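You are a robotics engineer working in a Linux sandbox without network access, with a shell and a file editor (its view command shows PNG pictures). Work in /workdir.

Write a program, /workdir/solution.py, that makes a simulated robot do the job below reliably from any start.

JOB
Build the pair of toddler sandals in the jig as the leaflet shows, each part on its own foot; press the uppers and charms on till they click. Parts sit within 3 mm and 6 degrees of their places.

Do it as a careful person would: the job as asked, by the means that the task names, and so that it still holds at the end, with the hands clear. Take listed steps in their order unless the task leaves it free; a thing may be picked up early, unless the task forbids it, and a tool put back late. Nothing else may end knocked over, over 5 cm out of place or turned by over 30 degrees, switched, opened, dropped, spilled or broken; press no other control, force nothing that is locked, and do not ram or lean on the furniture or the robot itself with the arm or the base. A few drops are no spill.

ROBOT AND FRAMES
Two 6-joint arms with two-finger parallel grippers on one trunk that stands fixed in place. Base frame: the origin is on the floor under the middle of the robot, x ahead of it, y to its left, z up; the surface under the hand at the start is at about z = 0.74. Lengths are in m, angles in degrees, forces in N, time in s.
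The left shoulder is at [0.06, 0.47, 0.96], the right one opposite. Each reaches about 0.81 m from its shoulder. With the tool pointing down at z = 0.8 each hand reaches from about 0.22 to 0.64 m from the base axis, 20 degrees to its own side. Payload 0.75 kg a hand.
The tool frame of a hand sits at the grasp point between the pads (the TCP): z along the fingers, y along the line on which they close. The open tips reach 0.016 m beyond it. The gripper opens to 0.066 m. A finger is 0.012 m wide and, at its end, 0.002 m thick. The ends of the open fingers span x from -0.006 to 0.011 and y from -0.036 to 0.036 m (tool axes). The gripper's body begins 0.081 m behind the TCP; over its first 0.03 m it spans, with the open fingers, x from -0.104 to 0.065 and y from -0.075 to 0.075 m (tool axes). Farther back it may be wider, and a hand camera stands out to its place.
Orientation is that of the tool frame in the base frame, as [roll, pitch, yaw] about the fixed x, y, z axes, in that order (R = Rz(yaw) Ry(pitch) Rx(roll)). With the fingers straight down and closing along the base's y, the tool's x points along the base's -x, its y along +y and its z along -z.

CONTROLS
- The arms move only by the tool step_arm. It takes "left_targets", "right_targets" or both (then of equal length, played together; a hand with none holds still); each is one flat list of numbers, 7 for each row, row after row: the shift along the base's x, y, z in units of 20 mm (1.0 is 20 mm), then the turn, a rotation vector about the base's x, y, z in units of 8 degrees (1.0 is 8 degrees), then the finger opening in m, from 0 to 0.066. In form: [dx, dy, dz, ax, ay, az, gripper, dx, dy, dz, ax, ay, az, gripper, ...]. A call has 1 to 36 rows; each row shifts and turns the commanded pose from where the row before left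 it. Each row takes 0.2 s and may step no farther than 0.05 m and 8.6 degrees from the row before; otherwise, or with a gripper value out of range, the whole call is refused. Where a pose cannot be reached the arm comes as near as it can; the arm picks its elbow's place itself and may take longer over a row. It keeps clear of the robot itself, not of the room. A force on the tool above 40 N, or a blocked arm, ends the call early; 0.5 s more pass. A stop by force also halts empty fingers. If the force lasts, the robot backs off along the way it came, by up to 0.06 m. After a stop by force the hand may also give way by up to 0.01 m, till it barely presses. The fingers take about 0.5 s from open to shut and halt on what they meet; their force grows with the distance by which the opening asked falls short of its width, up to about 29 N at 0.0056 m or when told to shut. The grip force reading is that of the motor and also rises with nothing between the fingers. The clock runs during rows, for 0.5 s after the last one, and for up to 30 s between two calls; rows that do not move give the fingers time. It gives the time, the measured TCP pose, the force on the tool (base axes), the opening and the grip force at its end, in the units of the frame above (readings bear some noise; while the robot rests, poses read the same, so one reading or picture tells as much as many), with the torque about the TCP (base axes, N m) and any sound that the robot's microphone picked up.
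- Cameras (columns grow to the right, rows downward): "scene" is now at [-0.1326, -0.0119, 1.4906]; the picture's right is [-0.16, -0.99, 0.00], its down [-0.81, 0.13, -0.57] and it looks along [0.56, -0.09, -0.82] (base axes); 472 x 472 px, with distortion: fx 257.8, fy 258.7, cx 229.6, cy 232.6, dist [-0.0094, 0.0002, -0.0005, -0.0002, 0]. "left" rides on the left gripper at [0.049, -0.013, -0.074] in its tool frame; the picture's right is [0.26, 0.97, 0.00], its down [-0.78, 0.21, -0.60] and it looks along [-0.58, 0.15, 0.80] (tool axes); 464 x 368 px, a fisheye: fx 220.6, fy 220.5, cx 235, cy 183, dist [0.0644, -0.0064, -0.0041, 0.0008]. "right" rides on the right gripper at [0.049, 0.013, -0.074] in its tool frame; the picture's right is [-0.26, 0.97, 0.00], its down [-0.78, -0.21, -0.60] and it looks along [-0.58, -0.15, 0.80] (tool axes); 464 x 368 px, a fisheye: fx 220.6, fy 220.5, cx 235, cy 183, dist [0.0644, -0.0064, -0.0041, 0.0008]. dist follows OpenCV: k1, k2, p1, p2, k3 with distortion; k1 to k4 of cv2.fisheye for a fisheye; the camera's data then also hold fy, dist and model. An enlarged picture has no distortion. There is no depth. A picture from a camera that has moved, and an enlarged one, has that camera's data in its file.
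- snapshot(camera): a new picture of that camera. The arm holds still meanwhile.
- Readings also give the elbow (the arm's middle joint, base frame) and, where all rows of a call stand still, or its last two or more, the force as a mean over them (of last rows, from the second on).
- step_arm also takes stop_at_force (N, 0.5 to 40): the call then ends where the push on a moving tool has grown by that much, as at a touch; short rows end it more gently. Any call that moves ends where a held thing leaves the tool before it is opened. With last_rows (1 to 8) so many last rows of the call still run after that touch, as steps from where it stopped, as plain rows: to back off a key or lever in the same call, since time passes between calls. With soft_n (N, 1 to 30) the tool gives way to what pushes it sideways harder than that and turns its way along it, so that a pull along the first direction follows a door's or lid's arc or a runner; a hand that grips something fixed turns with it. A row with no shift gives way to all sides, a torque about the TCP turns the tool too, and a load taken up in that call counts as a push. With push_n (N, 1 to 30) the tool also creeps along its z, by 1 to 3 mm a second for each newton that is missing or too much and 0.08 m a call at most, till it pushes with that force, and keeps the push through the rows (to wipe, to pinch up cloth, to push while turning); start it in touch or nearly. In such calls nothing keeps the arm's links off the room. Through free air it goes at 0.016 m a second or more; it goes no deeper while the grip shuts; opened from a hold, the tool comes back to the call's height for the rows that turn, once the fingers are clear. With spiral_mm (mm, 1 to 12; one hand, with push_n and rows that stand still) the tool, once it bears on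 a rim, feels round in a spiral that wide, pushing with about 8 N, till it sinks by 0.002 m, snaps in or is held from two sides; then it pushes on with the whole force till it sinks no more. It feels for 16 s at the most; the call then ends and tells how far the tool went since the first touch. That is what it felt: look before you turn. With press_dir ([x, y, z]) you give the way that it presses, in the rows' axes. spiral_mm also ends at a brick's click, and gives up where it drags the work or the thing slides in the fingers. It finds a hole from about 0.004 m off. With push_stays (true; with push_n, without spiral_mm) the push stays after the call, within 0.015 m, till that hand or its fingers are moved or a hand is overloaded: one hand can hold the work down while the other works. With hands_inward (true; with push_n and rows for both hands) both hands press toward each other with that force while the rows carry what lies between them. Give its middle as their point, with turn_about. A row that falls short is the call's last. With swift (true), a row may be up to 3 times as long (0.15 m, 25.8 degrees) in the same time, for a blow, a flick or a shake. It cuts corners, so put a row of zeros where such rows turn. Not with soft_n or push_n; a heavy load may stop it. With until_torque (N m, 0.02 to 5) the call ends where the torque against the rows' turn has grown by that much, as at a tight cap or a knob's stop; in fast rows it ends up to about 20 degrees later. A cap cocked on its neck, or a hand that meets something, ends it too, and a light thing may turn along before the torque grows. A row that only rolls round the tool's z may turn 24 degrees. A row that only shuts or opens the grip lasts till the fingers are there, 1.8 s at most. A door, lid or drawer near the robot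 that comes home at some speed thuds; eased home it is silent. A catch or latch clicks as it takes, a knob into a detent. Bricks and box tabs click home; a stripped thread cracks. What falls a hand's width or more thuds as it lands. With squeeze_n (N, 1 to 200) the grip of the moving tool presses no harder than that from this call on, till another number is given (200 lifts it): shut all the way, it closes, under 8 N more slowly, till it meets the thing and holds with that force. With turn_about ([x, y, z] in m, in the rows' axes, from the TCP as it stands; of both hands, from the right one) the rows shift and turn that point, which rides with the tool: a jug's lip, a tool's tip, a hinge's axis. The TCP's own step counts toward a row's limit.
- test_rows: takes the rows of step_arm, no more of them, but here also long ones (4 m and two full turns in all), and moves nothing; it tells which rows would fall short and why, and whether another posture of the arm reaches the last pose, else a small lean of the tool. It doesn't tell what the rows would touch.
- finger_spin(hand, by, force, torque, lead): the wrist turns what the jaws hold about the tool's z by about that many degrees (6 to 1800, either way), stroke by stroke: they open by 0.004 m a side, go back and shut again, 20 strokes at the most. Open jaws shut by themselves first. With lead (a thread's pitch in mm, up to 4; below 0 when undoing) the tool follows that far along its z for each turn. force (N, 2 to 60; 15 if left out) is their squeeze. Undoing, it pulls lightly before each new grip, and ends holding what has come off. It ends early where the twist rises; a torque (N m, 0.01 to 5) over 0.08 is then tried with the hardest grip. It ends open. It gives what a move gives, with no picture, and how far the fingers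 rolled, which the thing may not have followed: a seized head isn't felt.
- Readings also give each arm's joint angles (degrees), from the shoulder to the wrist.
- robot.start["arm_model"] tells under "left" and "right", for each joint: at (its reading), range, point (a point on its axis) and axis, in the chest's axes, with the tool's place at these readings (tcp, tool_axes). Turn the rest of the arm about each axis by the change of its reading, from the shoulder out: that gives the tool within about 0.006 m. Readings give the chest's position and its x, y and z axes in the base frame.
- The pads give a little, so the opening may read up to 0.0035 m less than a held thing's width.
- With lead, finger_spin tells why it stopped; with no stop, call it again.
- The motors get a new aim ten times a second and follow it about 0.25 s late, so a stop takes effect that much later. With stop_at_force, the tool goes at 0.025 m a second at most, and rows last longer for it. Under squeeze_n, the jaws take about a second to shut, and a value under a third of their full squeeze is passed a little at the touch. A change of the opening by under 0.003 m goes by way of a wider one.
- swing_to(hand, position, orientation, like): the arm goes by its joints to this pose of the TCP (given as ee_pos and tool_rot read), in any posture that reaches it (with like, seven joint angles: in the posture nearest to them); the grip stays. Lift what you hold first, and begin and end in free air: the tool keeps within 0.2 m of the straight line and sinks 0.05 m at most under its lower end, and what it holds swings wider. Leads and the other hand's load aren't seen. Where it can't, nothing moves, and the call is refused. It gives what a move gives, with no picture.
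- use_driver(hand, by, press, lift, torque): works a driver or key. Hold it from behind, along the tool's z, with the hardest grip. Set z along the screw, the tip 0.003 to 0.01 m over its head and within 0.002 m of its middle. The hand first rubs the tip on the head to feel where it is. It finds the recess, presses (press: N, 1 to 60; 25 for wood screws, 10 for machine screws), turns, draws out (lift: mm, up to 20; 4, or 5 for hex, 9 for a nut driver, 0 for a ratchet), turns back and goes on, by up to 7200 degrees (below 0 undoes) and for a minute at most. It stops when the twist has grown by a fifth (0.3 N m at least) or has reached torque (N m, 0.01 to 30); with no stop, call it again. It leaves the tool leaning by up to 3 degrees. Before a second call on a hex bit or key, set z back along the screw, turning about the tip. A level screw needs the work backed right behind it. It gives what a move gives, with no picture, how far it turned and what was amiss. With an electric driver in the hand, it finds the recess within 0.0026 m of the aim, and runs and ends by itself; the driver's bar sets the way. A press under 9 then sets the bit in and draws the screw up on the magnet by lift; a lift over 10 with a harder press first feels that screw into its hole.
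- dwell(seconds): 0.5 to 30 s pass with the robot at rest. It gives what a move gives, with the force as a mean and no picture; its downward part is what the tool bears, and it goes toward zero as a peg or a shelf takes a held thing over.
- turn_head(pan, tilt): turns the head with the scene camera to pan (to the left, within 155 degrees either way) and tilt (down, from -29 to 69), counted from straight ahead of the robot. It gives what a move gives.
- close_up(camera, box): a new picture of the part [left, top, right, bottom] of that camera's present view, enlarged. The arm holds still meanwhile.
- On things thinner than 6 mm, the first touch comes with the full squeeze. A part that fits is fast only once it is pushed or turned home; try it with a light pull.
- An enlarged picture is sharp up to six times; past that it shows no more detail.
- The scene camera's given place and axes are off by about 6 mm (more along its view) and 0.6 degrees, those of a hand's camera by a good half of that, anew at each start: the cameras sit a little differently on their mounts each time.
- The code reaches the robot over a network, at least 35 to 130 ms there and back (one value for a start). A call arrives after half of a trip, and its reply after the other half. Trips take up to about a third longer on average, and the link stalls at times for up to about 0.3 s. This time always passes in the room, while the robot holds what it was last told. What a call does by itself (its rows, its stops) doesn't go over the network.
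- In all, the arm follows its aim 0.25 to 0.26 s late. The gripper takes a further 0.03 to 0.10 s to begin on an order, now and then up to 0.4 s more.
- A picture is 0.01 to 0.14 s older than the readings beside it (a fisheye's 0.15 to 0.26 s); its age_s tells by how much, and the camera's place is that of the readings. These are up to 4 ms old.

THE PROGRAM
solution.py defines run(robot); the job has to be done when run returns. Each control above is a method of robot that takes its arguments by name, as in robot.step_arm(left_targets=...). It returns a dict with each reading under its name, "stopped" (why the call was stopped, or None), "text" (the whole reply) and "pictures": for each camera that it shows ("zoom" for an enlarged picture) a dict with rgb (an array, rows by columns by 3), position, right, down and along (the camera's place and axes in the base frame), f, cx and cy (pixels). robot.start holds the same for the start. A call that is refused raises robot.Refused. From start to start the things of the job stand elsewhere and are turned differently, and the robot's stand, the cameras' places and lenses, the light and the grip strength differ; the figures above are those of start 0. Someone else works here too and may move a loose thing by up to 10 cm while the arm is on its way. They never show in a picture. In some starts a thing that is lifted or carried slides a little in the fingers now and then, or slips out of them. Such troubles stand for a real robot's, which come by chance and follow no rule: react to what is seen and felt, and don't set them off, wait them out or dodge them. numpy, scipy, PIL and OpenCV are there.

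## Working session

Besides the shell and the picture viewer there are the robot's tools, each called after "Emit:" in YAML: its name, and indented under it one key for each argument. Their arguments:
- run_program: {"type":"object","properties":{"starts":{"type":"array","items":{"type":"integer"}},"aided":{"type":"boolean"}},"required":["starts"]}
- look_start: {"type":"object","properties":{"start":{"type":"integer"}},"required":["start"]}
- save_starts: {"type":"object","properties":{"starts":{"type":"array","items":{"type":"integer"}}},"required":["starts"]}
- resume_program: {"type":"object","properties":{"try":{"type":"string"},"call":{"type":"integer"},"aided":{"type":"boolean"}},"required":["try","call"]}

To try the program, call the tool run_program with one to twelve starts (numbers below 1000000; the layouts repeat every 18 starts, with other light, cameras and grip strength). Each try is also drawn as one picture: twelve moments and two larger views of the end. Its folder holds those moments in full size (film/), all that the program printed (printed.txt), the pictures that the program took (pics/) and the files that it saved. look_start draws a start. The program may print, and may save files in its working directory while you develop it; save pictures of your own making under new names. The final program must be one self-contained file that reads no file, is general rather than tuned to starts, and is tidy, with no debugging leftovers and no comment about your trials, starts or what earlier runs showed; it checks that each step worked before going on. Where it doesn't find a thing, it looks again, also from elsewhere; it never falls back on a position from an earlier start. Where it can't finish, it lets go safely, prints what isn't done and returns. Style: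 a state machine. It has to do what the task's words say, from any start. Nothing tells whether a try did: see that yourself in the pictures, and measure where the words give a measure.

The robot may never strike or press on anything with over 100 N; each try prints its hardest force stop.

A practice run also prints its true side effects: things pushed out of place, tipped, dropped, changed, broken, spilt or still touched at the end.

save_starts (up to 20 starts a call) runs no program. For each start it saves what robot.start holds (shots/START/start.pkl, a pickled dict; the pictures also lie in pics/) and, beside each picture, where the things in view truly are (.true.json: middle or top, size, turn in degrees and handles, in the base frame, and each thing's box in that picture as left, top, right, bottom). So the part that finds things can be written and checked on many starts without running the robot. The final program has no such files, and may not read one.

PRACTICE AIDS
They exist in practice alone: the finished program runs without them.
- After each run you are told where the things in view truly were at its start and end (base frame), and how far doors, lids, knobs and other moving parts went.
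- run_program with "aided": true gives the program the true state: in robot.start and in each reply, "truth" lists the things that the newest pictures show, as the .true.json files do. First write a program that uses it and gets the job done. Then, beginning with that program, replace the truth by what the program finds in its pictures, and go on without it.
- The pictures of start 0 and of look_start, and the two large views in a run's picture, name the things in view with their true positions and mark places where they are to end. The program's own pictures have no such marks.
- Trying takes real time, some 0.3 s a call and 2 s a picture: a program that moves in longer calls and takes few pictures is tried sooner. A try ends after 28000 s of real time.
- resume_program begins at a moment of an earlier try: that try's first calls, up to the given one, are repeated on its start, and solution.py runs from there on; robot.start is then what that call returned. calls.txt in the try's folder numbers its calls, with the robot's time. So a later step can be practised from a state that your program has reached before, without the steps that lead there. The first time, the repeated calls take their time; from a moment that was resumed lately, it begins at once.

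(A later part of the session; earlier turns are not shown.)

```bash
cd /workdir; cat src/80_plan.py
```

```text
# ---------------------------------------------------------------- room for the hand

def box_points(x, y, z, spacing):
    """Points (m) on the faces of a box given in mm."""
    grid = np.stack(np.meshgrid(*[np.linspace(a, b, int((b - a) / spacing) + 2) for a, b in (x, y, z)], indexing='ij'), -1)
    outer = np.ones(grid.shape[:3], bool)
    outer[1:-1, 1:-1, 1:-1] = False
    return grid[outer] * MM


# the gripper's rail, camera, bracket and wrist in the tool's axes
HAND_BODY = np.concatenate([box_points((-24, 22), (-75, 75), (-111, -80), 10), box_points((20, 66), (-32, 32), (-100, -60), 10),
                            box_points((-104, -24), (-30, 30), (-150, -106), 10), box_points((-35, 35), (-35, 35), (-235, -111), 20)])


def finger_points():
    """Points on the edges of one shut finger, closest at its tip."""
    sections = finger_sections(0)[0]
    back = np.r_[0:14:1.5, 14:40:2.5, 40:97:5]
    rings = np.array([[np.interp(back, sections[0, 0, 2] - sections[:, 0, 2], sections[:, k, i]) for i in range(3)] for k in range(4)])
    return np.concatenate([subdivide(corners, 6) for corners in rings.transpose(2, 0, 1)]) * MM


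FINGER = finger_points()


def fingers_at(opening):
    one = FINGER + (0, opening / 2, 0)
    return np.r_[one, one * (1, -1, 1)]


class Terrain:
    """The height of everything round the table, in cells of a millimetre, also grown by some margins."""

    CORNER, CELLS = np.array([-0.1, -1.0]), (1200, 2000)
    MARGINS = (1, 2, 3, 5)

    def __init__(self, bench, without=()):
        height = np.full(self.CELLS, TABLE, np.float32)
        for part in bench.known():
            if part not in without:
                points = apply(part.T, part.mesh.cloud(0.7 * MM)[0])
                np.maximum.at(height, self.cells(points), points[:, 2])
        for outline, top in bench.furniture():
            cv2.fillConvexPoly(height, np.array(self.cells(outline)[::-1], np.int32).T.copy(), top)
        self.height = {r: cv2.dilate(height, cv2.getStructuringElement(cv2.MORPH_ELLIPSE, (2 * r + 1,) * 2)) for r in self.MARGINS}
        self.height[12] = cv2.dilate(height, np.ones((21, 21), np.uint8))

    def cells(self, points):
        index = np.clip(((points[..., :2] - self.CORNER) / MM).astype(int), 0, np.subtract(self.CELLS, 1))
        return index[..., 0], index[..., 1]

    def under(self, points, margin=1):
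        return self.height[margin][self.cells(points)]

    def headroom(self, points, margin):
        return (points[..., 2] - self.under(points, margin)).min(-1)

    def finger_room(self, tool, opening):
        """The margin (mm) that the fingers keep at a pose and on their way straight down to it."""
        points = apply(tool, fingers_at(opening))
        return max([0] + [r for r in self.MARGINS if self.headroom(points, r) > 0.3 * MM])

    def body_room(self, side, tool):
        """How far the gripper's body and the forearm stay above things."""
        q = joints_at(side, tool)
        elbow = SHOULDER * (1, side, 1) + UPPER_ARM * (turn('z', -side * q[0]) @ turn('y', q[1] + CRANK))[:, 2]
        axis = np.linspace(tool[:3, 3] - HAND * tool[:3, 2], elbow, 12)[:-3]
        forearm = (axis[:, None] + ring(oval((0, 0), 0.04, n=8), -0.035)).reshape(-1, 3)
        return self.headroom(np.r_[apply(tool, HAND_BODY), forearm], 12)


# ---------------------------------------------------------------- grasps

LEANS = (-30, -15, 0, 12, 22, 30, 36, 42)  # of the tool about its closing line; above zero the camera gets overhead
LOWEST = np.array([-168, -90, 27, -150, 14, -170])
HIGHEST = np.array([168, 67, 150, 150, 118, 170])


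def pinch(middle, angle, lean, tip):
    """The tool's pose with its fingertips either side of a point, closing in some direction, their ends at a height."""
    R = turn('z', angle - 90) @ turn('y', 180 + lean)
    points = FINGER @ R.T
    points = points[points[:, 2] < points[:, 2].min() + 0.004]
    touch = points.mean(0) - R[:, 1] * (points.mean(0) @ R[:, 1])
    return pose((middle[0] - touch[0], middle[1] - touch[1], tip - points[:, 2].min()), R)


class Grasp:
    """The tool's pose in a part's axes, and the part's width between the fingers."""

    def __init__(self, T, width, cost=0.0):
        self.T, self.width, self.cost = T, width, cost

    def fouls(self, mesh):
        """Tells whether the fingers would meet the part anywhere but near their tips."""
        x, y, z = (apply(inverse(self.T), mesh.cloud(1.5 * MM)[0]) / MM).T
        sections = np.reshape(S['finger'], (-1, 5))[::-1]
        back, front, inner, outer = (np.interp(z, sections[:, 0], column) for column in sections.T[1:])
        out = np.abs(y) - self.width / MM / 2
        return ((z < 16.5) & (x > back - 1) & (x < front + 1) & (out > inner + 0.8 - np.clip(4 - z, 0, 15) / 10) & (out < outer + 6)).any()


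def span(points, through, angle, low, high):
    """The middle and the width of what two fingertips meet of some points along a line, between two heights."""
    R = turn('z', angle)[:2, :2]
    along, aside = ((points[:, :2] - through) @ R).T
    along = along[(np.abs(aside) < 0.005) & (points[:, 2] > low) & (points[:, 2] < high)]
    if not len(along):
        return through, 0.0
    return through + R[:, 0] * (along.max() + along.min()) / 2, along.max() - along.min()


def grip_lines(kind):
    """Lines along which the fingers may close: a point (mm), a direction, the tips' height (mm) and a cost."""
    if kind in SOLES:  # a sole tends to slide in the grip towards its waist
        return [(-2, -27, 2, 1.5, 0), (-2, -23, 2, 1.5, 0.5), (-2, -19, 2, 1.5, 1.5), (-2, -37, 2, 1.5, 1.5), (-2, -58, 0, 1.5, 4)]
    if kind in CUSHIONS:  # near its long axis an oval tends to turn in the grip
        return [(0, 0, angle, 3.3, 0.6 * abs(np.sin(np.radians(angle)))) for angle in range(0, 180, 15)]
    if kind in UPPERS:
        return [{'toe cap': (0, -3.45, 3, 2, 0), 'heel cup': (0, -2, 0, 6, 0), 'strap': (1.15, -0.35, -4, 2, 0)}[kind]]
    # a charm lies stillest between the fingers where it is narrowest
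    mesh = mesh_for(kind, 'L')
    middle = mesh.middle[:2] * (kind == 'heart')
    angles = np.arange(0, 180, 6)
    widths = np.array([span(mesh.cloud(0.7 * MM)[0], middle, angle, 0, 1)[1] for angle in angles])
    return [(*(middle / MM), angle, 1.5, 1.5 * (width - widths.min()) / MM) for angle, width in zip(angles, widths)]


@lru_cache(maxsize=None)
def grasps_for(kind, foot):
    """An upper may also be taken with one finger higher than the other, which gives the arm more reach."""
    mesh, mirror = mesh_for(kind, foot), 1 if foot == 'L' else -1
    grasps, leans = [], (22, 28, 34) if kind in CUSHIONS else LEANS
    for roll in (0, -9, 9) if kind in UPPERS else (0,):
        rolled = pose(R=turn('y', roll))
        points = apply(rolled, mesh.cloud(0.7 * MM)[0])
        for x, y, angle, tip, cost in grip_lines(kind):
            tip = (tip + 0.5 * abs(roll)) * MM
            middle, width = span(points, np.array([x * mirror, y]) * MM, angle * mirror, tip, tip + 6 * MM)
            grasps += [Grasp(inverse(rolled) @ pinch(middle, angle * mirror + about, lean, tip), width,
                             cost + 0.8 * abs(roll) + ((lean - 26) / 22) ** 2) for about in (0, 180) for lean in leans]
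    return [grasp for grasp in grasps if grasp.width < WIDEST - 0.004 and not grasp.fouls(mesh)]


def strain(side, tools):
    """The cost of the arm's posture at some poses and just above them; infinite where it can't get there."""
    cost = 0
    for rise in (0, HOVER):
        raised = tools.copy()
        raised[..., 2, 3] += rise
        q = joints_at(side, raised)
        room = np.minimum(q - LOWEST, HIGHEST - q)
        cost = cost + np.where((room > 0).all(-1), (np.clip(1 - room / (15, 15, 25, 60, 20, 15), 0, 1) ** 2).sum(-1), np.inf)
    return cost


class Leg:
    """One carrying of a part: by which arm, in which grasp, with which openings and to where."""

    def __init__(self, arm, grasp, wide, ajar, goal, final):
        self.arm, self.grasp, self.wide, self.ajar, self.goal, self.final = arm, grasp, wide, ajar, goal, final
        self.failures = 0
        self.stops = []  # the poses at which the part is taken up, on this leg and those that follow

    def upright(self):
        return tilt_of(self.goal) < 1


def clearance_cost(terrain, arm, tool, width, slack):
    """The cost of a tight fit of the hand at a pose, and the best opening there."""
    body = terrain.body_room(arm.side, tool)
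    if not (body > 0.006 and arm.reaches(tool)):
        return np.inf, 0
    options = [(min(terrain.finger_room(tool, opening), (opening - width) / 2 / MM + slack), opening)
               for opening in np.minimum(width + np.array([5, 7, 10]) * MM, WIDEST)]
    room, opening = max(options)
    return (np.inf if room < 1 else 10 / room ** 2) + max(0, 1 - body / 0.025) * 2, opening


def resting_places(bench, terrain, part, tight=False):
    """Poses on free table at which a part can be set down on its way. Tight ones are sought only where both hands reach."""
    margin, step, side = (5, 0.006, 0.21) if tight else (12, 0.015, 0.54)
    grid = np.mgrid[0.25:0.62:step, -side:side + MM:step].reshape(2, -1).T
    for point in bench.blocked:
        grid = grid[np.linalg.norm(grid - point[:2], axis=1) > 0.07]
    hull = cv2.convexHull(np.float32(part.mesh.vertices[:, :2]))[:, 0]
    outline = ring(cv2.approxPolyDP(hull, 0.001, True)[:, 0], 0) - part.mesh.middle * (1, 1, 0)
    outline = np.concatenate([subdivide(outline, 3) * k for k in (1, 0.6, 0.2)]) + UP * (TABLE + 0.001)
    places = []
    for yaw in np.arange(0, KINDS[part.kind][1], (20 if part.mesh.radius > 0.03 else 45) / (2 if tight else 1)):
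        R = turn('z', yaw)
        points = outline @ R.T + ring(grid, 0)[:, None]
        clear = terrain.headroom(points, margin) > 0
        free = grid[clear][depth_inside(bench.table, points[clear, :, :2]).min(1) > 1.6 * margin * MM]
        _, first = np.unique(np.round(free / np.where(np.abs(free[:, 1:]) < 0.25, 0.04, 0.1)), axis=0, return_index=True)
        places += [lying(part.mesh, xy, R) for xy in free[first]]
    return np.array(places).reshape(-1, 4, 4)


class Route:
    """The cheapest way to bring a part to one of some poses, with rests on the table where one grasp won't do.

    Holds are pairs of an arm and a grasp. Room for the hand is checked only where a cheap route needs it."""

    REST = 6

    def __init__(self, bench, arms, part, held=None, ignored=()):
        """`held` is the hold in which the part is already, if it is in a hand. `ignored` parts are thought away."""
        self.bench, self.part = bench, part
        self.holds = [(arm, grasp) for arm in arms for grasp in grasps_for(*part.shape)] + [held] * bool(held)
        self.terrain = Terrain(bench, without=[part, *ignored])
        self.places = np.concatenate([[part.T], bench.seats(part)])
        self.ends = len(self.places)
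        self.cost, self.openings, self.screened = self.price(self.places), {}, set()
        for shunned_arm, shunned_grasp in part.shunned:
            self.cost[[arm is shunned_arm and gap(grasp.T, shunned_grasp.T)[1] < 20 for arm, grasp in self.holds], 1:] += 9
        if held:
            self.cost[:-1, 0], self.cost[-1, 0] = np.inf, 0
            self.openings[len(self.holds) - 1, 0] = WIDEST

    def price(self, places):
        tools = np.array([grasp.T for _, grasp in self.holds])[:, None]
        sides = np.array([arm.side for arm, _ in self.holds])
        cost = np.zeros((len(tools), len(places)), np.float32)
        for chunk in np.array_split(np.arange(len(tools)), 1 + cost.size // 50000):
            for side in np.unique(sides[chunk]):
                rows = chunk[sides[chunk] == side]
                cost[rows] = strain(side, places @ tools[rows])
        return cost + np.float32([[grasp.cost / 2 + 0.5] for _, grasp in self.holds])

    def check(self, hold, place):
        arm, grasp = self.holds[hold]
        if hold not in self.screened and place >= self.ends:
            self.screened.add(hold)
            points = apply(grasp.T, HAND_BODY[::7]) @ self.places[self.ends:, :3, :3].transpose(0, 2, 1) + self.places[self.ends:, None, :3, 3]
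            self.cost[hold, self.ends:][self.terrain.headroom(points, 12) < 0.006] = np.inf
        extra, self.openings[hold, place] = clearance_cost(self.terrain, arm, self.places[place] @ grasp.T, grasp.width,
                                                           2 if 0 < place < self.ends else 0)
        self.cost[hold, place] += extra - 0.5

    def cheapest(self, most_rests):
        """The cost of the best route as far as it is known, and its steps as pairs of a hold and a place."""
        cost, ends = self.cost, self.ends
        to_go, onward = [cost[:, 1:ends].min(1)], []
        for _ in range(most_rests):
            onward.append(cost[:, ends:] + to_go[-1][:, None])
            to_go.append((cost[:, ends:] + onward[-1].min(0)).min(1) + self.REST)
        totals = np.array(to_go) + cost[:, 0]
        rests, hold = np.unravel_index(totals.argmin(), totals.shape)
        steps = [(hold, 0)]
        for ahead in onward[:rests][::-1]:
            place = (cost[hold, ends:] + ahead.min(0)).argmin()
            steps += [(hold, ends + place), (ahead[:, place].argmin(), ends + place)]
            hold = steps[-1][0]
        return totals.min(), steps + [(hold, 1 + cost[hold, 1:ends].argmin())]

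    def settle(self, most_rests):
        for attempt in range(400):
            total, steps = self.cheapest(most_rests)
            if not np.isfinite(total):
                break
            for step in steps:
                if step not in self.openings:
                    self.check(*step)
            checked = sum(self.cost[step] for step in steps) + self.REST * (len(steps) // 2 - 1)
            if checked < total + 0.02 * attempt + 0.01:
                return checked, steps
        return np.inf, None

    def first_leg(self):
        for step in zip(*np.nonzero(np.isfinite(self.cost))):
            if step[1] == 0 and step not in self.openings:
                self.check(*step)
        best = self.settle(0)
        for tight in (False, True):
            if best[0] > (6 if tight else 1) * self.REST + 2 and np.isfinite(self.cost[:, 0]).any():
                rests = resting_places(self.bench, self.terrain, self.part, tight)
                self.places, self.cost = np.concatenate([self.places, rests]), np.c_[self.cost, self.price(rests) + 2 * tight]
                self.screened.clear()
                for most_rests in (1, 2) if len(rests) else ():
                    if best[0] > self.REST * most_rests + 2:
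                        best = min(best, self.settle(most_rests), key=lambda route: route[0])
        steps = best[1]
        if steps is None:
            return None
        (hold, _), (_, place) = steps[:2]
        leg = Leg(*self.holds[hold], self.openings[steps[0]], self.openings[steps[1]], self.places[place], place < self.ends)
        leg.stops = [self.places[place] for _, place in steps[::2]]
        leg.total, leg.route = best[0], [(self.holds[h][0].hand, round(np.degrees(np.arcsin(self.holds[h][1].T[2, 0]))), round(float(self.cost[h, p]), 1), np.round(self.places[p][:2, 3], 2).tolist(), round(self.holds[h][1].width / MM)) for h, p in steps]  #LOG
        return leg


# ---------------------------------------------------------------- righting what has fallen or slid

SWINGS = (-60, -54, -48, -42, -36, -30, -15, 0, 15, 30, 36, 42, 48, 54, 60)  # the leans between which a hand turns a part


def lean_cost(lean):
    return abs(lean) / 40 + (max(abs(lean) - 36, 0) / 12) ** 2


def let_go_at(part, grasp, R):
    """The pose over the origin at which a part is let go in some turn with the hand clear of the table, and its fall from there."""
    T = lying(part.mesh, (0, 0), R)
    fingers, body = (apply(T @ grasp.T, points)[:, 2].min() for points in (fingers_at(WIDEST), HAND_BODY))
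    fall = max(0, TABLE + MM - fingers, TABLE + 0.013 - body)
    return above(T, fall), fall


def lies_in(part, grasp, most_tilt):
    """The poses at which a hand that closes level can let a part go so that it ends under some tilt, with costs; the best first."""
    lies = []
    for lean in SWINGS:
        R = turn('y', 180 + lean) @ grasp.T[:3, :3].T
        tilt, roll = tumble(*part.shape, R)
        if tilt < most_tilt:
            T, fall = let_go_at(part, grasp, R)
            if fall < 0.016:
                lies.append((tilt / 10 + roll / 0.004 + fall / 0.002 + tilt_of(R) / 10 + lean_cost(lean), T))
    return sorted(lies, key=lambda lie: lie[0])


def closing_lines(part):
    """The middle, direction, width and cost of lines along which the fingers can take a fallen part from outside."""
    cloud, mirror = part.mesh.cloud(0.7 * MM)[0], 1 if part.shape[1] == 'L' else -1
    for x, y, angle, tip, cost in grip_lines(part.kind)[::3 if part.small else 1]:
        middle, width = span(cloud, np.array([x * mirror, y]) * MM, angle * mirror, tip * MM, (tip + 6) * MM)
        yield apply(part.T, np.r_[middle, (tip + 3) * MM]), part.T[:3, :3] @ turn('z', angle * mirror)[:, 0], width, cost / 2
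    points = apply(part.T, cloud)
    height = (points[:, 2].min() + points[:, 2].max()) / 2
    for angle in range(0, 180, 10):
        middle, width = span(points, part.middle()[:2], angle, height - 4 * MM, height + 4 * MM)
        if width > max(5 * MM, 0.8 * span(points, part.middle()[:2], angle, 0, np.inf)[1]):
            yield np.r_[middle, height], turn('z', angle)[:, 0], width, 1 + width / 0.006


def grasp_round(part, middle, direction, lean):
    """The grasp along a closing line, clear of the floor and centred on all that gets between the pads."""
    points = apply(part.T, part.mesh.cloud(MM)[0])
    ahead = np.cross(direction, UP) / np.linalg.norm(direction[:2])
    tool = pose(middle, np.c_[ahead, direction, np.cross(ahead, direction)]) @ pinch((0, 0), 90, lean, -4 * MM)
    tool = above(tool, max(0, points[:, 2].min() + 1.5 * MM - apply(tool, fingers_at(min(2 * part.mesh.radius, WIDEST)))[:, 2].min()))
    x, y, z = apply(inverse(tool), points).T
    y = y[(x > -0.005) & (x < 0.01) & (z > 0) & (z < 0.015)]
    return Grasp(inverse(part.T) @ tool @ pose((0, (y.max() + y.min()) / 2, 0)), np.ptp(y)) if len(y) else None


def plan_righting(bench, arms, part):
    """A leg that lays a fallen part on free table, turned as near upright as the hand can lean.

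    Where no hand gets at it for that, the leg lays it down as it lies, but so that a hand does."""
    terrain, most_tilt, options = Terrain(bench, without=[part]), max(tilt_of(part.T) - 35, 20), []
    for (middle, direction, width, cost), sign, lean in product(closing_lines(part), (1, -1), SWINGS):
        grasp = abs(direction[2]) < 0.6 and grasp_round(part, middle, sign * direction, lean)
        if grasp and width - 0.003 < grasp.width < WIDEST - 0.003 and apply(part.T @ grasp.T, HAND_BODY)[:, 2].min() > TABLE + 0.012:
            tried = sum(gap(grasp.T, other.T)[1] < 20 for _, other in part.shunned)
            grasp.cost = cost + lean_cost(lean) + 2 * abs(direction[2]) + 2 * tried
            options.append((grasp, lies_in(part, grasp, most_tilt)))
    options = [(grasp, lies) for grasp, lies in options if not grasp.fouls(part.mesh)]
    righting = sorted((option for option in options if option[1]), key=lambda option: option[0].cost + option[1][0][0])
    spots = open_spots(bench, terrain, part)

    def first_leg(options, then=None):
        for (grasp, lies), arm in product(options, arms):
            if np.isfinite(strain(arm.side, part.T @ grasp.T)):
                cost, wide = clearance_cost(terrain, arm, part.T @ grasp.T, grasp.width, 0)
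                leg = np.isfinite(cost) and lay_down(terrain, arm, part, grasp, lies, spots, then)
                if leg:
                    leg.wide = wide
                    return leg
        return None

    leg = first_leg(righting)
    if leg is None and righting and part.toppled():
        unturned = [(grasp, [(0, let_go_at(part, grasp, part.T[:3, :3])[0])]) for grasp, _ in options]
        leg = first_leg(sorted(unturned, key=lambda option: option[0].cost), then=righting[0][0])
    return leg


def open_spots(bench, terrain, part):
    """Points on free table, each with a cost that is lower where a part has more room to tumble."""
    spots = np.unique(np.round(resting_places(bench, terrain, part)[:, :2] @ np.r_[part.mesh.middle, 1], 3), axis=0)
    round_it = ring(oval((0, 0), part.mesh.radius + 0.02, n=24), TABLE + MM) + ring(spots, 0)[:, None]
    cramped = (terrain.under(round_it, 12) > TABLE + MM) | (depth_inside(bench.table, round_it[..., :2]) < 0.04)
    return list(zip(spots, 4 * cramped.mean(1)))


def lay_down(terrain, arm, part, grasp, lies, spots, then=None):
    """A leg that ends with a part in the best possible of some lies on one of some spots; also within reach of a grasp `then`."""
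    ajar, outline = min(grasp.width + 0.02, WIDEST), part.mesh.cloud(4 * MM)[0]
    grasps = [grasp] + [then] * bool(then)
    for _, lie in lies if spots else ():
        goals = np.array([flat(*xy, 0, yaw) @ lie for xy, _ in spots for yaw in range(0, 360, 30)])
        cost = sum(strain(arm.side, goals @ g.T) for g in grasps) + np.repeat([cramped for _, cramped in spots], 12)
        for goal in goals[np.argsort(cost)[:min(60, np.isfinite(cost).sum())]]:
            if terrain.headroom(apply(goal, outline), 12) > -MM and all(
                    terrain.finger_room(tool, ajar) > 2 and terrain.body_room(arm.side, tool) > 0.008 and arm.reaches(tool)
                    for tool in (goal @ g.T for g in grasps)):
                leg = Leg(arm, grasp, WIDEST, ajar, goal, False)
                leg.route = ['righting', arm.hand, round(tilt_of(part.T)), round(tilt_of(goal)), goal[:2, 3], round(float(grasp.width), 4), 'leans', *(round(np.degrees(np.arcsin((T @ grasp.T)[2, 0]))) for T in (part.T, goal)), 'fall', round((apply(goal, part.mesh.vertices)[:, 2].min() - TABLE) / MM)]  #LOG
                return leg
    return None


# ---------------------------------------------------------------- touches

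TOUCHING = 0.01  # the opening at which the fingertips touch a thing
TWISTING = {'ball cushion': 0.016, 'heel cushion': 0.012}  # and that at which they turn a cushion in its hole


def plan_touch(bench, arms, spots, moves=lambda arm: [np.eye(4)], best_lean=26, opening=TOUCHING):
    """An arm, a pose of its fingertips on one of some spots, and one of the moves that it may make from there.

    `spots` are pairs of a point and a cost; `moves` gives them for an arm, and the one that leads most to it is best."""
    terrain, options, first = Terrain(bench), [], spots[0][0]
    poses = [(pinch(spot, angle, lean, spot[2]), cost + ((lean - best_lean) / 30) ** 2)
             for spot, cost in spots for angle in range(0, 360, 20) for lean in LEANS]
    tools, costs = map(np.array, zip(*poses))
    for arm in arms:
        inward = (SHOULDER * (1, arm.side, 1) - first) * (1, 1, 0)
        for move in moves(arm):
            gain = (apply(move, first) - first) @ inward / np.linalg.norm(inward)
            cost = costs + strain(arm.side, tools) + strain(arm.side, move @ tools) - 40 * gain
            options += [(c, arm, tool, move) for c, tool in zip(cost, tools) if np.isfinite(c)]
    for _, arm, tool, move in sorted(options, key=lambda option: option[0]):
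        way = [blend(tool, move @ tool, share) for share in (0, 0.3, 0.6, 1)]
        if (terrain.headroom(apply(tool, fingers_at(opening)), 3) > -MM
                and all(terrain.body_room(arm.side, T) > 0.008 and arm.reaches(T) for T in way)):
            return arm, tool, move
    return None


def plan_drag(bench, arms, part):
    """A touch that draws a flat part over free table towards an arm."""
    others = Terrain(bench, without=[part])
    outline = apply(part.T, part.mesh.cloud(8 * MM)[0]) * (1, 1, 0) + UP * (TABLE + MM)

    def pulls(arm):
        inward = (SHOULDER * (1, arm.side, 1) - part.middle()) * (1, 1, 0)
        for veer, length in product(range(-60, 61, 20), (0.04, 0.07, 0.1)):
            pull = turn('z', veer) @ inward * length / np.linalg.norm(inward)
            swept = np.concatenate([outline + share * pull for share in (0.3, 0.6, 1)])
            if others.headroom(swept, 12) > 0 and depth_inside(bench.table, swept[:, :2]).min() > 0.01:
                yield pose(pull)

    along = (6, 62, -10, -30, -72) if part.kind in SOLES else (0,)
    return plan_touch(bench, arms, [(apply(part.T, np.array([0, y, THICK]) * MM), abs(y) / 60) for y in along], pulls)
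```

```bash
cd /workdir; cat src/45_find.py; cat dev/t_right2.py; cat dev/exp_e.py
```

```text
# ---------------------------------------------------------------- finding things

TABLE = 0.74
# the colour of each kind of thing, and the turn after which it looks the same again
KINDS = {'jig': ('grey', 360), 'toe cap': ('navy', 360), 'heel cup': ('navy', 360), 'strap': ('orange', 360),
         'footbed': ('teal', 360), 'outsole': ('brown', 360), 'midsole': ('white', 360),
         'ball cushion': ('yellow', 180), 'heel cushion': ('purple', 180),
         'clover': ('green', 90), 'star': ('yellow', 72), 'flower': ('pink', 60), 'heart': ('red', 360)}
SOLES, CUSHIONS = ('outsole', 'midsole', 'footbed'), ('ball cushion', 'heel cushion')
UPPERS = ('toe cap', 'heel cup', 'strap')
CLICKING = UPPERS + tuple(CHARMS)
SMALL = 0.02  # the radius below which a part needs an enlarged picture


def feet_of(kind):
    return 'LR' if kind in SOLES + UPPERS else 'L'


def stencil(picture, eye, mesh, T, shrink):
    """The mesh's colours as a shrunk picture would show them (-1: uncovered), and the patch's top left pixel."""
    points, colours = mesh.cloud(mesh.radius / 45)
    points = apply(inverse(eye @ picture.mount) @ T, points)
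    order = np.argsort(-np.einsum('ij,ij->i', points, points))
    pixels = np.round((picture.project(points[order]) + 0.5) / shrink - 0.5).astype(int)
    corner = pixels.min(0) - 4
    x, y = (pixels - corner).T
    patch = np.full((y.max() + 5, x.max() + 5), -1, np.int8)
    patch[y, x] = colours[order]
    return patch, corner


def outline_mask(picture, eye, bodies, grow):
    """The pixels that some bodies cover, grown by a few."""
    mask = np.zeros(picture.size[::-1], np.uint8)
    for body in bodies:
        points = apply(body.in_camera(picture, eye), body.mesh.vertices)
        pixels = np.round(picture.project(points)).astype(np.int32)
        for face in body.mesh.faces[picture.shows(pixels, -300)[body.mesh.faces].all(1) & (points[body.mesh.faces, 2] > 0.005).all(1)]:
            cv2.fillConvexPoly(mask, pixels[face], 1)
    return cv2.dilate(mask, np.ones((2 * grow + 1,) * 2, np.uint8)) > 0


def lying(mesh, xy, R, floor=TABLE):
    """The pose of a mesh that rests on a level floor, turned by R, with its middle above xy."""
    middle = R @ mesh.middle
    return pose((xy[0] - middle[0], xy[1] - middle[1], floor - (mesh.vertices @ R[2]).min()), R)


def rough_matches(picture, eye, kind, mesh, poses, span):
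    """Slides each pose of a mesh by up to `span` to where its colours match best; gives (score, pose), best first."""
    spot = apply(poses[0], mesh.middle)
    sharpness = picture.sharpness(eye, spot)
    shrink = max(1.0, sharpness * mesh.radius / 32)
    reach = int(sharpness * span / shrink) + 1
    pad = 200
    maps = {c: np.pad(cv2.resize(np.float32(picture.colour_map(c)), None, fx=1 / shrink, fy=1 / shrink, interpolation=cv2.INTER_AREA), pad)
            for c in np.unique(mesh.colours) if c}
    main = COLOUR[KINDS[kind][0]]
    found = []
    for T in poses:
        patch, corner = stencil(picture, eye, mesh, T, shrink)
        low, high = corner + pad - reach, corner + pad + reach + patch.shape[::-1]
        if (low < 0).any() or (high > maps[main].shape[::-1]).any():
            continue
        covered = cv2.morphologyEx((patch >= 0).astype(np.uint8), cv2.MORPH_CLOSE, np.ones((2, 2), np.uint8))
        rim = cv2.dilate(covered, np.ones((7, 7), np.uint8)) > covered
        score = sum(cv2.matchTemplate(image[low[1]:high[1], low[0]:high[0]],
                                      np.float32((patch == c) - (c == main) * 1.5 * rim), cv2.TM_CCORR)
                    for c, image in maps.items()) / (patch > 0).sum()
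        _, best, _, at = cv2.minMaxLoc(score)
        middle = apply(T, mesh.middle)
        moved = picture.ground(eye, picture.where(eye, middle) + (np.array(at) - reach) * shrink, middle[2])
        found.append((best, shifted(T, moved - middle)))
    return sorted(found, key=lambda match: -match[0])


@lru_cache(maxsize=None)
def balance(kind, foot):
    """Directions that may be up in a part's axes, the height of its weight with each, and the one in which each ends
    when the part rolls to the lowest one near by again and again."""
    mesh, k = mesh_for(kind, foot), np.arange(1500) + 0.5
    z = 1 - k / 750
    ups = ring(np.sqrt(1 - z * z)[:, None] * np.c_[np.cos(2.39996 * k), np.sin(2.39996 * k)], z)
    centre = mesh.cloud(1.5 * MM)[0].mean(0) if kind in UPPERS else mesh.middle
    height = ((centre - mesh.vertices) @ ups.T).max(0)
    ends = np.where(ups @ ups.T > np.cos(np.radians(15)), height, np.inf).argmin(1)
    for _ in range(6):
        ends = ends[ends]
    return ups, height, ends


@lru_cache(maxsize=None)
def toppled_lies(kind, foot):
    """The turns in which a part can come to rest on its side or back."""
    ups, _, ends = balance(kind, foot)
    rests = [up for up in ups[np.unique(ends)] if up[2] < 0.7 and (up[2] > -0.7 or kind in UPPERS) and kind not in SOLES]
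    return [Rotation.align_vectors([UP], [up])[0].as_matrix() for up in rests]


def tumble(kind, foot, R):
    """The tilt at which a part comes to rest at worst when it is let go about in a turn, and how far its weight falls till then."""
    ups, height, ends = balance(kind, foot)
    nearness = ups @ R[2]
    rests = ends[nearness > np.cos(np.radians(15))]
    worst = rests[ups[rests, 2].argmin()]
    return np.degrees(np.arccos(ups[worst, 2])), height[nearness.argmax()] - height[worst]


def rests_seen_as(mesh, T, picture, eye, terrain):
    """Bodies that a picture shows like a mesh at T: flat on what is lowest or highest under it, or aslant between."""
    middle, points = apply(T, mesh.middle), apply(T, mesh.cloud(2 * MM)[0])
    sight = (eye @ picture.mount)[:3, 3] - middle
    low, high = np.percentile(terrain.under(points), (15, 99.5))
    guesses = [(low, 0.02, 8 * (tilt_of(T) > 1) + 0.02)]
    if high - low > 3 * MM:
        guesses += [(high, *guesses[0][1:]), ((low + high) / 2, (high - low) / 2 / MM, 15)]
    bodies = []
    for floor, z, tilt in guesses:
        guess = shifted(T, sight / sight[2] * (floor - points[:, 2].min()))
        bodies.append(Body(mesh, guess, flat_doubt(guess, 4, 15, z + tilt / 4, tilt)))
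        bodies[-1].askew = tilt > 1
    return bodies


def identify(picture, eye, kind, foot, point, span, others=(), terrain=None):
    """The body of this kind and foot that best fits the picture near a point; its `score` tells how well.

    It lies upright on the table, or, given the terrain, in any way and on anything."""
    mesh, floor = mesh_for(kind, foot), TABLE
    turns = [turn('z', yaw) for yaw in range(0, KINDS[kind][1], 12)]
    if terrain:
        turns += [turn('z', yaw) @ lie for lie in toppled_lies(kind, foot) for yaw in range(0, 360, 12)]
        floor = np.median(terrain.under(ring(oval(point[:2], mesh.radius / 2), 0)))
        point = picture.ground(eye, picture.where(eye, point), floor + mesh.middle[2])
    most = (4 if kind in UPPERS + ('jig',) else 2) * (2 if terrain else 1)
    starts, tried = [], []
    for rough, T in rough_matches(picture, eye, kind, mesh, [lying(mesh, point, R, floor) for R in turns], span):
        if len(starts) == most or rough < max([0.2] + [0.7 * b.rough for b in tried]):
            break
        if all(gap(other, T)[1] > 25 for other in starts):
            doubt = flat_doubt(T, 4, 30 if kind in CUSHIONS else 10, z=8 if kind == 'jig' else 0.02)
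            step = max(1.0, picture.sharpness(eye, T[:3, 3]) * MM)
            for body in rests_seen_as(mesh, T, picture, eye, terrain) if terrain else [Body(mesh, T, doubt)]:
                fit([picture], eye, None, [body, *others], (6 * step, 4 * step, 3, 2.5), spacing=3 if mesh.radius < 0.05 else 5)
                body.rough, body.score = rough, body.support + 0.3 * rough - 0.05 * body.askew
                tried.append(body)
            starts.append(body.T)
    return max(tried, key=lambda b: b.score, default=None)


def colours_round(picture, eye, T, loop):
    """The colours that a picture shows along a loop (mm) on top of a flat part."""
    return picture.sample(picture.where(eye, apply(T, ring(loop, THICK) * MM))[None])


def face_down(picture, eye, T):
    """Tells whether a charm shows its socket, which makes a dark spot in its middle."""
    spot, face = (colours_round(picture, eye, T, oval((0, 0), radius)).mean() for radius in (1.5, 4.5))
    print('      face_down', spot / face)  #LOG
    return spot < 0.85 * face


def tint(rgb, kind):
    """How far some colours lean to that of a cushion: yellow is greener than blue, and purple bluer than green."""
    return (rgb[..., 1] - rgb[..., 2]) * (1 if kind == 'ball cushion' else -1)


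def overlap(picture, eye, kind, seat):
    """The shares of its hole and of the hole's rim that a cushion covers, and the side on which it covers the rim."""
    hole = S[kind.replace('cushion', 'hole')][2:]
    inner, rim = oval((0, 0), *(hole - 5), n=48), oval((0, 0), *(hole + 0.4), n=48)
    rgb = np.array([colours_round(picture, eye, seat, loop)[0] for loop in (inner, rim)])
    covers = tint(rgb, kind) > {'ball cushion': 0.48, 'heel cushion': 0.15}[kind] * np.maximum(rgb.max(-1), 0.25)
    side = seat[:3, :2] @ (covers[1] @ rim)
    return covers[0].mean(), covers[1].mean(), side / max(np.linalg.norm(side), 1e-9)


def flat_doubt(T, xy, yaw, z=0.02, tilt=0.02):
    """Covariance of a pose that can slide and turn on a level surface."""
    R = block_diag(T[:3, :3].T, T[:3, :3].T)
    return R @ np.diag(spread(xy, z, tilt, yaw) ** 2) @ R.T


def blobs(mask, least):
    """The innermost pixel of each patch of a mask that has at least so many pixels, largest first."""
    _, labels, stats, _ = cv2.connectedComponentsWithStats(mask.astype(np.uint8))
    depth = cv2.GaussianBlur(mask.astype(np.float32), (0, 0), 6)
    order = [k for k in np.argsort(-stats[:, 4]) if k and stats[k, 4] >= least]
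    return [np.unravel_index((depth * (labels == k)).argmax(), mask.shape)[::-1] for k in order]


def largest(mask):
    contours, _ = cv2.findContours(mask.astype(np.uint8), cv2.RETR_EXTERNAL, cv2.CHAIN_APPROX_NONE)
    return max(contours, key=cv2.contourArea)[:, 0] if contours else None


def find_furniture(picture, eye):
    """The corners of the table's top, and the two lower corners of the leaflet (None where it isn't seen)."""
    cell = 0.004
    grid = np.stack([*np.meshgrid(np.arange(0.05, 1.15, cell), np.arange(-1.0, 1.0, cell), indexing='ij')], -1)
    pixels = picture.where(eye, np.dstack([grid, np.full(grid.shape[:2], TABLE)]))
    hsv = cv2.cvtColor(picture.sample(pixels), cv2.COLOR_RGB2HSV)
    wood = (likeness(hsv, COLOUR['wood']) > 0.4) & picture.shows(pixels)
    top = largest(cv2.morphologyEx(wood.astype(np.uint8), cv2.MORPH_OPEN, np.ones((3, 3), np.uint8)))
    if top is None:
        return None, None
    corners = cv2.boxPoints(cv2.minAreaRect(top))
    inside = cv2.fillConvexPoly(np.zeros(wood.shape, np.uint8), np.round(corners).astype(np.int32), 1) > 0
    paper = largest(cv2.morphologyEx(((hsv[..., 1] < 0.2) & (hsv[..., 2] > 0.45) & inside).astype(np.uint8), cv2.MORPH_CLOSE, np.ones((2, 2), np.uint8)))
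    table = grid[0, 0] + corners[:, ::-1].astype(float) * cell
    if paper is None:
        return table, None
    sheet = cv2.fillPoly(np.zeros(wood.shape, np.uint8), [paper], 1)
    sheet = cv2.morphologyEx(cv2.morphologyEx(sheet, cv2.MORPH_CLOSE, np.ones((1, 25), np.uint8)), cv2.MORPH_OPEN, np.ones((3, 45), np.uint8))
    points = grid[sheet > 0]
    if not len(points):
        return table, None
    return table, np.array([points[(points @ (-2, side)).argmax()] for side in (1, -1)])


def refind_held(pictures, eye, body, others):
    """Finds a part that has slid between the fingers."""
    reach = min(body.mesh.radius / 3, 0.012)
    moves = [pose((x * reach, 0, z * reach)) for x in (-1, -0.5, 0, 0.5, 1) for z in (0, 0.5)]
    moves += [pose((0, 0, 0.012), turn('y', angle)) @ pose((0, 0, -0.012)) for angle in (-30, -15, 15, 30) if body.mesh.radius > SMALL]
    tries = [Body(body.mesh, move @ body.prior, 4 * body.doubt, carried=True) for move in moves]
    for trial in tries:
        fit(pictures[:1], eye, None, [trial, *(b for b in others if b.carried)], (10, 6, 4, 2.5), spacing=6)
    best = max(tries, key=lambda trial: trial.support)
    if best.support > body.support + 0.1:
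        body.T = body.prior = best.T


def trace_cushion(picture, eye, kind, T, fingers, sunk=False):
    """Fits a level cushion's pose to its silhouette, finely enough to tell how the nearly round thing is turned.

    One that is `sunk` in its hole shows no side. Gives the pose, and the share of the outline that was found in place."""
    loop = oval((0, 0), *S[kind], n=120)
    out, across = normals(loop), np.arange(-2.2, 2.2, 0.04)
    slopes = np.c_[out, np.ones(len(loop)), loop[:, 0] * out[:, 1] - loop[:, 1] * out[:, 0]]
    camera, each = eye @ picture.mount, np.arange(len(loop))
    for reach in (2.1, 0.9, 0.9):
        facing = ((apply(inverse(T), camera[:3, 3])[:2] / MM - loop) * out).sum(1) > 0
        z = np.where(facing & (not sunk), ROUNDING, THICK - ROUNDING)
        line = ring(loop, z)[:, None] + across[:, None] * ring(out, 0)[:, None]
        rgb = gaussian_filter1d(picture.sample(picture.where(eye, apply(T, line * MM))), 2, axis=1)
        fall = -np.gradient(tint(rgb, kind), axis=1) * (np.abs(across) < reach)
        peak = fall.argmax(1)
        top = np.maximum(fall - fall.max(1, keepdims=True) / 2, 0) * (np.abs(across - across[peak, None]) < 0.4)
        inner, outer = (rgb[each, np.clip(peak + k, 0, len(across) - 1)].mean(1) for k in (-8, 8))
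        misses = top @ across / (top.sum(1) + 1e-9) + 0.15 * (outer - inner) / (outer + inner + 0.02)  # the brighter side swells
        rays = apply(inverse(camera) @ T, ring(loop + 0.7 * out, z) * MM)
        hidden = cast(rays / np.linalg.norm(rays, axis=1, keepdims=True), [fingers], [fingers.in_camera(picture, eye)])[2] >= 0
        weight = np.clip(fall.max(1) / (np.median(fall.max(1)) + 1e-9), 0, 1) ** 3 * ~hidden * ~(facing & sunk)
        step = np.zeros(4)
        for scale in (1, 0.4, 0.15, 0.05, 0.05):
            trust = weight / (1 + ((misses - slopes @ step) / scale) ** 2)
            step = np.linalg.solve(slopes.T * trust @ slopes + 0.001 * np.eye(4), slopes.T @ (trust * misses))
        T = T @ flat(*step[:2] * MM, 0, np.degrees(step[3]))
    print('      trace', step[2], weight @ (np.abs(misses - slopes @ step) < 0.1) / len(loop))  #LOG
    return T, weight @ (np.abs(misses - slopes @ step) < 0.1) / len(loop)


def trace_sunk(picture, eye, kind, seat, fingers):
    """Traces a cushion in its hole, however it is turned there."""
    fits = [trace_cushion(picture, eye, kind, seat @ flat(0, 0, 0, yaw), fingers, sunk=True) for yaw in (0, -55, 55)]
    return max(fits, key=lambda found: found[1] + 0.05 * (found is fits[0]))
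exec(open('/workdir/dev/t_plan.py').read().split("if __name__")[0])
arms=[A('left'),A('right')]; rng=np.random.default_rng(int(sys.argv[1]))
for st in map(int,sys.argv[1:2]):
  b=bench_of(st)
  for p in b.parts:
    if p.T is None: p.T=b.seat(p)
    if p.kind in SOLES+CUSHIONS: p.T=b.seat(p); p.state='placed'
  for kind,foot in (('toe cap','R'),('strap','L'),('heel cup','L'),('star','L'),('heart','R'),('ball cushion','L')):
    p=b.part(kind,foot); keep=p.T; lies=toppled_lies(*p.shape)
    if kind in CHARMS: lies=lies[:1]+[turn('y',180)]
    if kind=='ball cushion': lies=lies[:1]
    spots=open_spots(b,Terrain(b,without=[p]),p)
    for R in lies:
        out=[]; t0=time.time()
        for _ in range(int(sys.argv[2])):
            xy=[s for s,c in spots if c<1 and 0.3<s[0]<0.6]; xy=xy[rng.integers(len(xy))]
            p.T=lying(p.mesh,xy,turn('z',rng.uniform(0,360))@R); seq=''
            for k in range(4):
                leg=plan_righting(b,arms,p)
                if not leg: seq+='NONE%s'%np.round(p.T[:2,3],2); break
                r=leg.route; seq+=f'{r[3]}({r[7]},{r[8]}{",f%d"%r[10] if r[10] else ""})'
                ups,h,ends=balance(*p.shape); Rg=leg.goal[:3,:3]; up=ups[ends[(ups@Rg[2]).argmax()]]
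                if up[2]>0.95: break
                p.T=lying(p.mesh,apply(leg.goal,p.mesh.middle)[:2],Rotation.align_vectors([UP],[Rg@up])[0].as_matrix()@Rg); seq+='>'
            out.append(seq)
        print(st,kind,round(tilt_of(R)),np.round(R[2],1),' | '.join(out),round((time.time()-t0)/len(out),1),flush=True)
    p.T=keep
RNG=np.random.default_rng(5)
def rest_of(part,R):
    ups,h,ends=balance(*part.shape); near=ups@R[2]; return ups[ends[near>np.cos(np.radians(10))]]
def plan_topple(s,part,up,spin=False):
    global strain
    b=s.bench; ter=Terrain(b,without=[part]); now=np.degrees(np.arccos(np.clip(part.T[2,:3]@up,-1,1))); opts=[]
    for (middle,direction,width,cost),sign,lean in product(closing_lines(part),(1,-1),(-42,-30,0,30,42)):
        g=abs(direction[2])<0.6 and grasp_round(part,middle,sign*direction,lean)
        if not(g and width-0.003<g.width<WIDEST-0.003) or g.fouls(part.mesh): continue
        if spin: opts.append((cost+abs(lean)/10,g,let_go_at(part,g,part.T[:3,:3])[0])); continue
        for l2 in SWINGS[2:-2]:
            R=turn('y',180+l2)@g.T[:3,:3].T; d=np.degrees(np.arccos(np.clip(rest_of(part,R)@up,-1,1))).max(); T,fall=let_go_at(part,g,R)
            if d<now-30 and fall<0.012: opts.append((d/5+cost+lean_cost(lean)+lean_cost(l2),g,T))
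    spots=[(xy,c+RNG.uniform(0,2)) for xy,c in open_spots(b,ter,part) if c<1.5 and xy[0]>0.3 and abs(xy[1])<0.5]
    for (_,g,T),arm in product(sorted(opts,key=lambda o:o[0]),s.arms):
        if np.isfinite(strain(arm.side,part.T@g.T)):
            c,wide=clearance_cost(ter,arm,part.T@g.T,g.width,0)
            if not np.isfinite(c): continue
            real=strain; strain=lambda side,t:0.3*real(side,t)+RNG.uniform(0,3,t.shape[:-2])
            leg=lay_down(ter,arm,part,g,[(0,T)],spots); strain=real
            if leg: leg.wide=wide; return leg
def knock(s,kind,foot,which,spin):
    part=s.bench.part(kind,foot); first(s,part); s.part=part
    if part.T is None: return
    lies=toppled_lies(*part.shape)+[turn('y',180)]*int(part.small)
    up=min(lies,key=lambda R:abs(tilt_of(R)-which)+RNG.uniform(0,3))[2]; s.log('TEST',part.name,up,spin)
    for k in range(5):
        if part.T is None: break
        there=part.T[2,:3]@up>0.9
        if there and not spin: break
        s.leg=plan_topple(s,part,up,there); s.log('KNOCK',s.leg and s.leg.route)
        if not s.leg: break
        spin=spin and not there; part.last_seen=part.middle()
        drive(s,s.approach,lambda st:st==s.choose,150)
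    t=part.T is not None and s.true_of(part,part.T); s.log('DROPPED',part.name,t and (t['centre'],t['tilt']))
    part.state,part.fallen,part.T,part.tries,part.shunned='loose',True,None,0,[]
    st=drive(s,s.search,lambda st:st==s.approach and len(s.leg.route[0])==5 or st==s.finish,300)
    s.log('RESULT',part.name,st and st.__name__,part.tries,part.T is not None and s.vs_truth(part,part.T)); part.misses=0
def SCRIPT(s):
    global RNG
    b=s.bench; k=int(abs(b.jig.T[0,3])*1e6); RNG=np.random.default_rng(k); Bench.seat=nominal
    f='LR'[k%2]; g='RL'[k%2]
    for t in [('toe cap',f,140,False),('toe cap',g,140,True),('strap',f,90,True),('heel cup',f,158,False),('strap',g,147,False),(('star','L'),('flower','R'))[k%2]+(180,False),('heel cup',g,93,True)]:
        if s.spy.time<1050: knock(s,*t)
```

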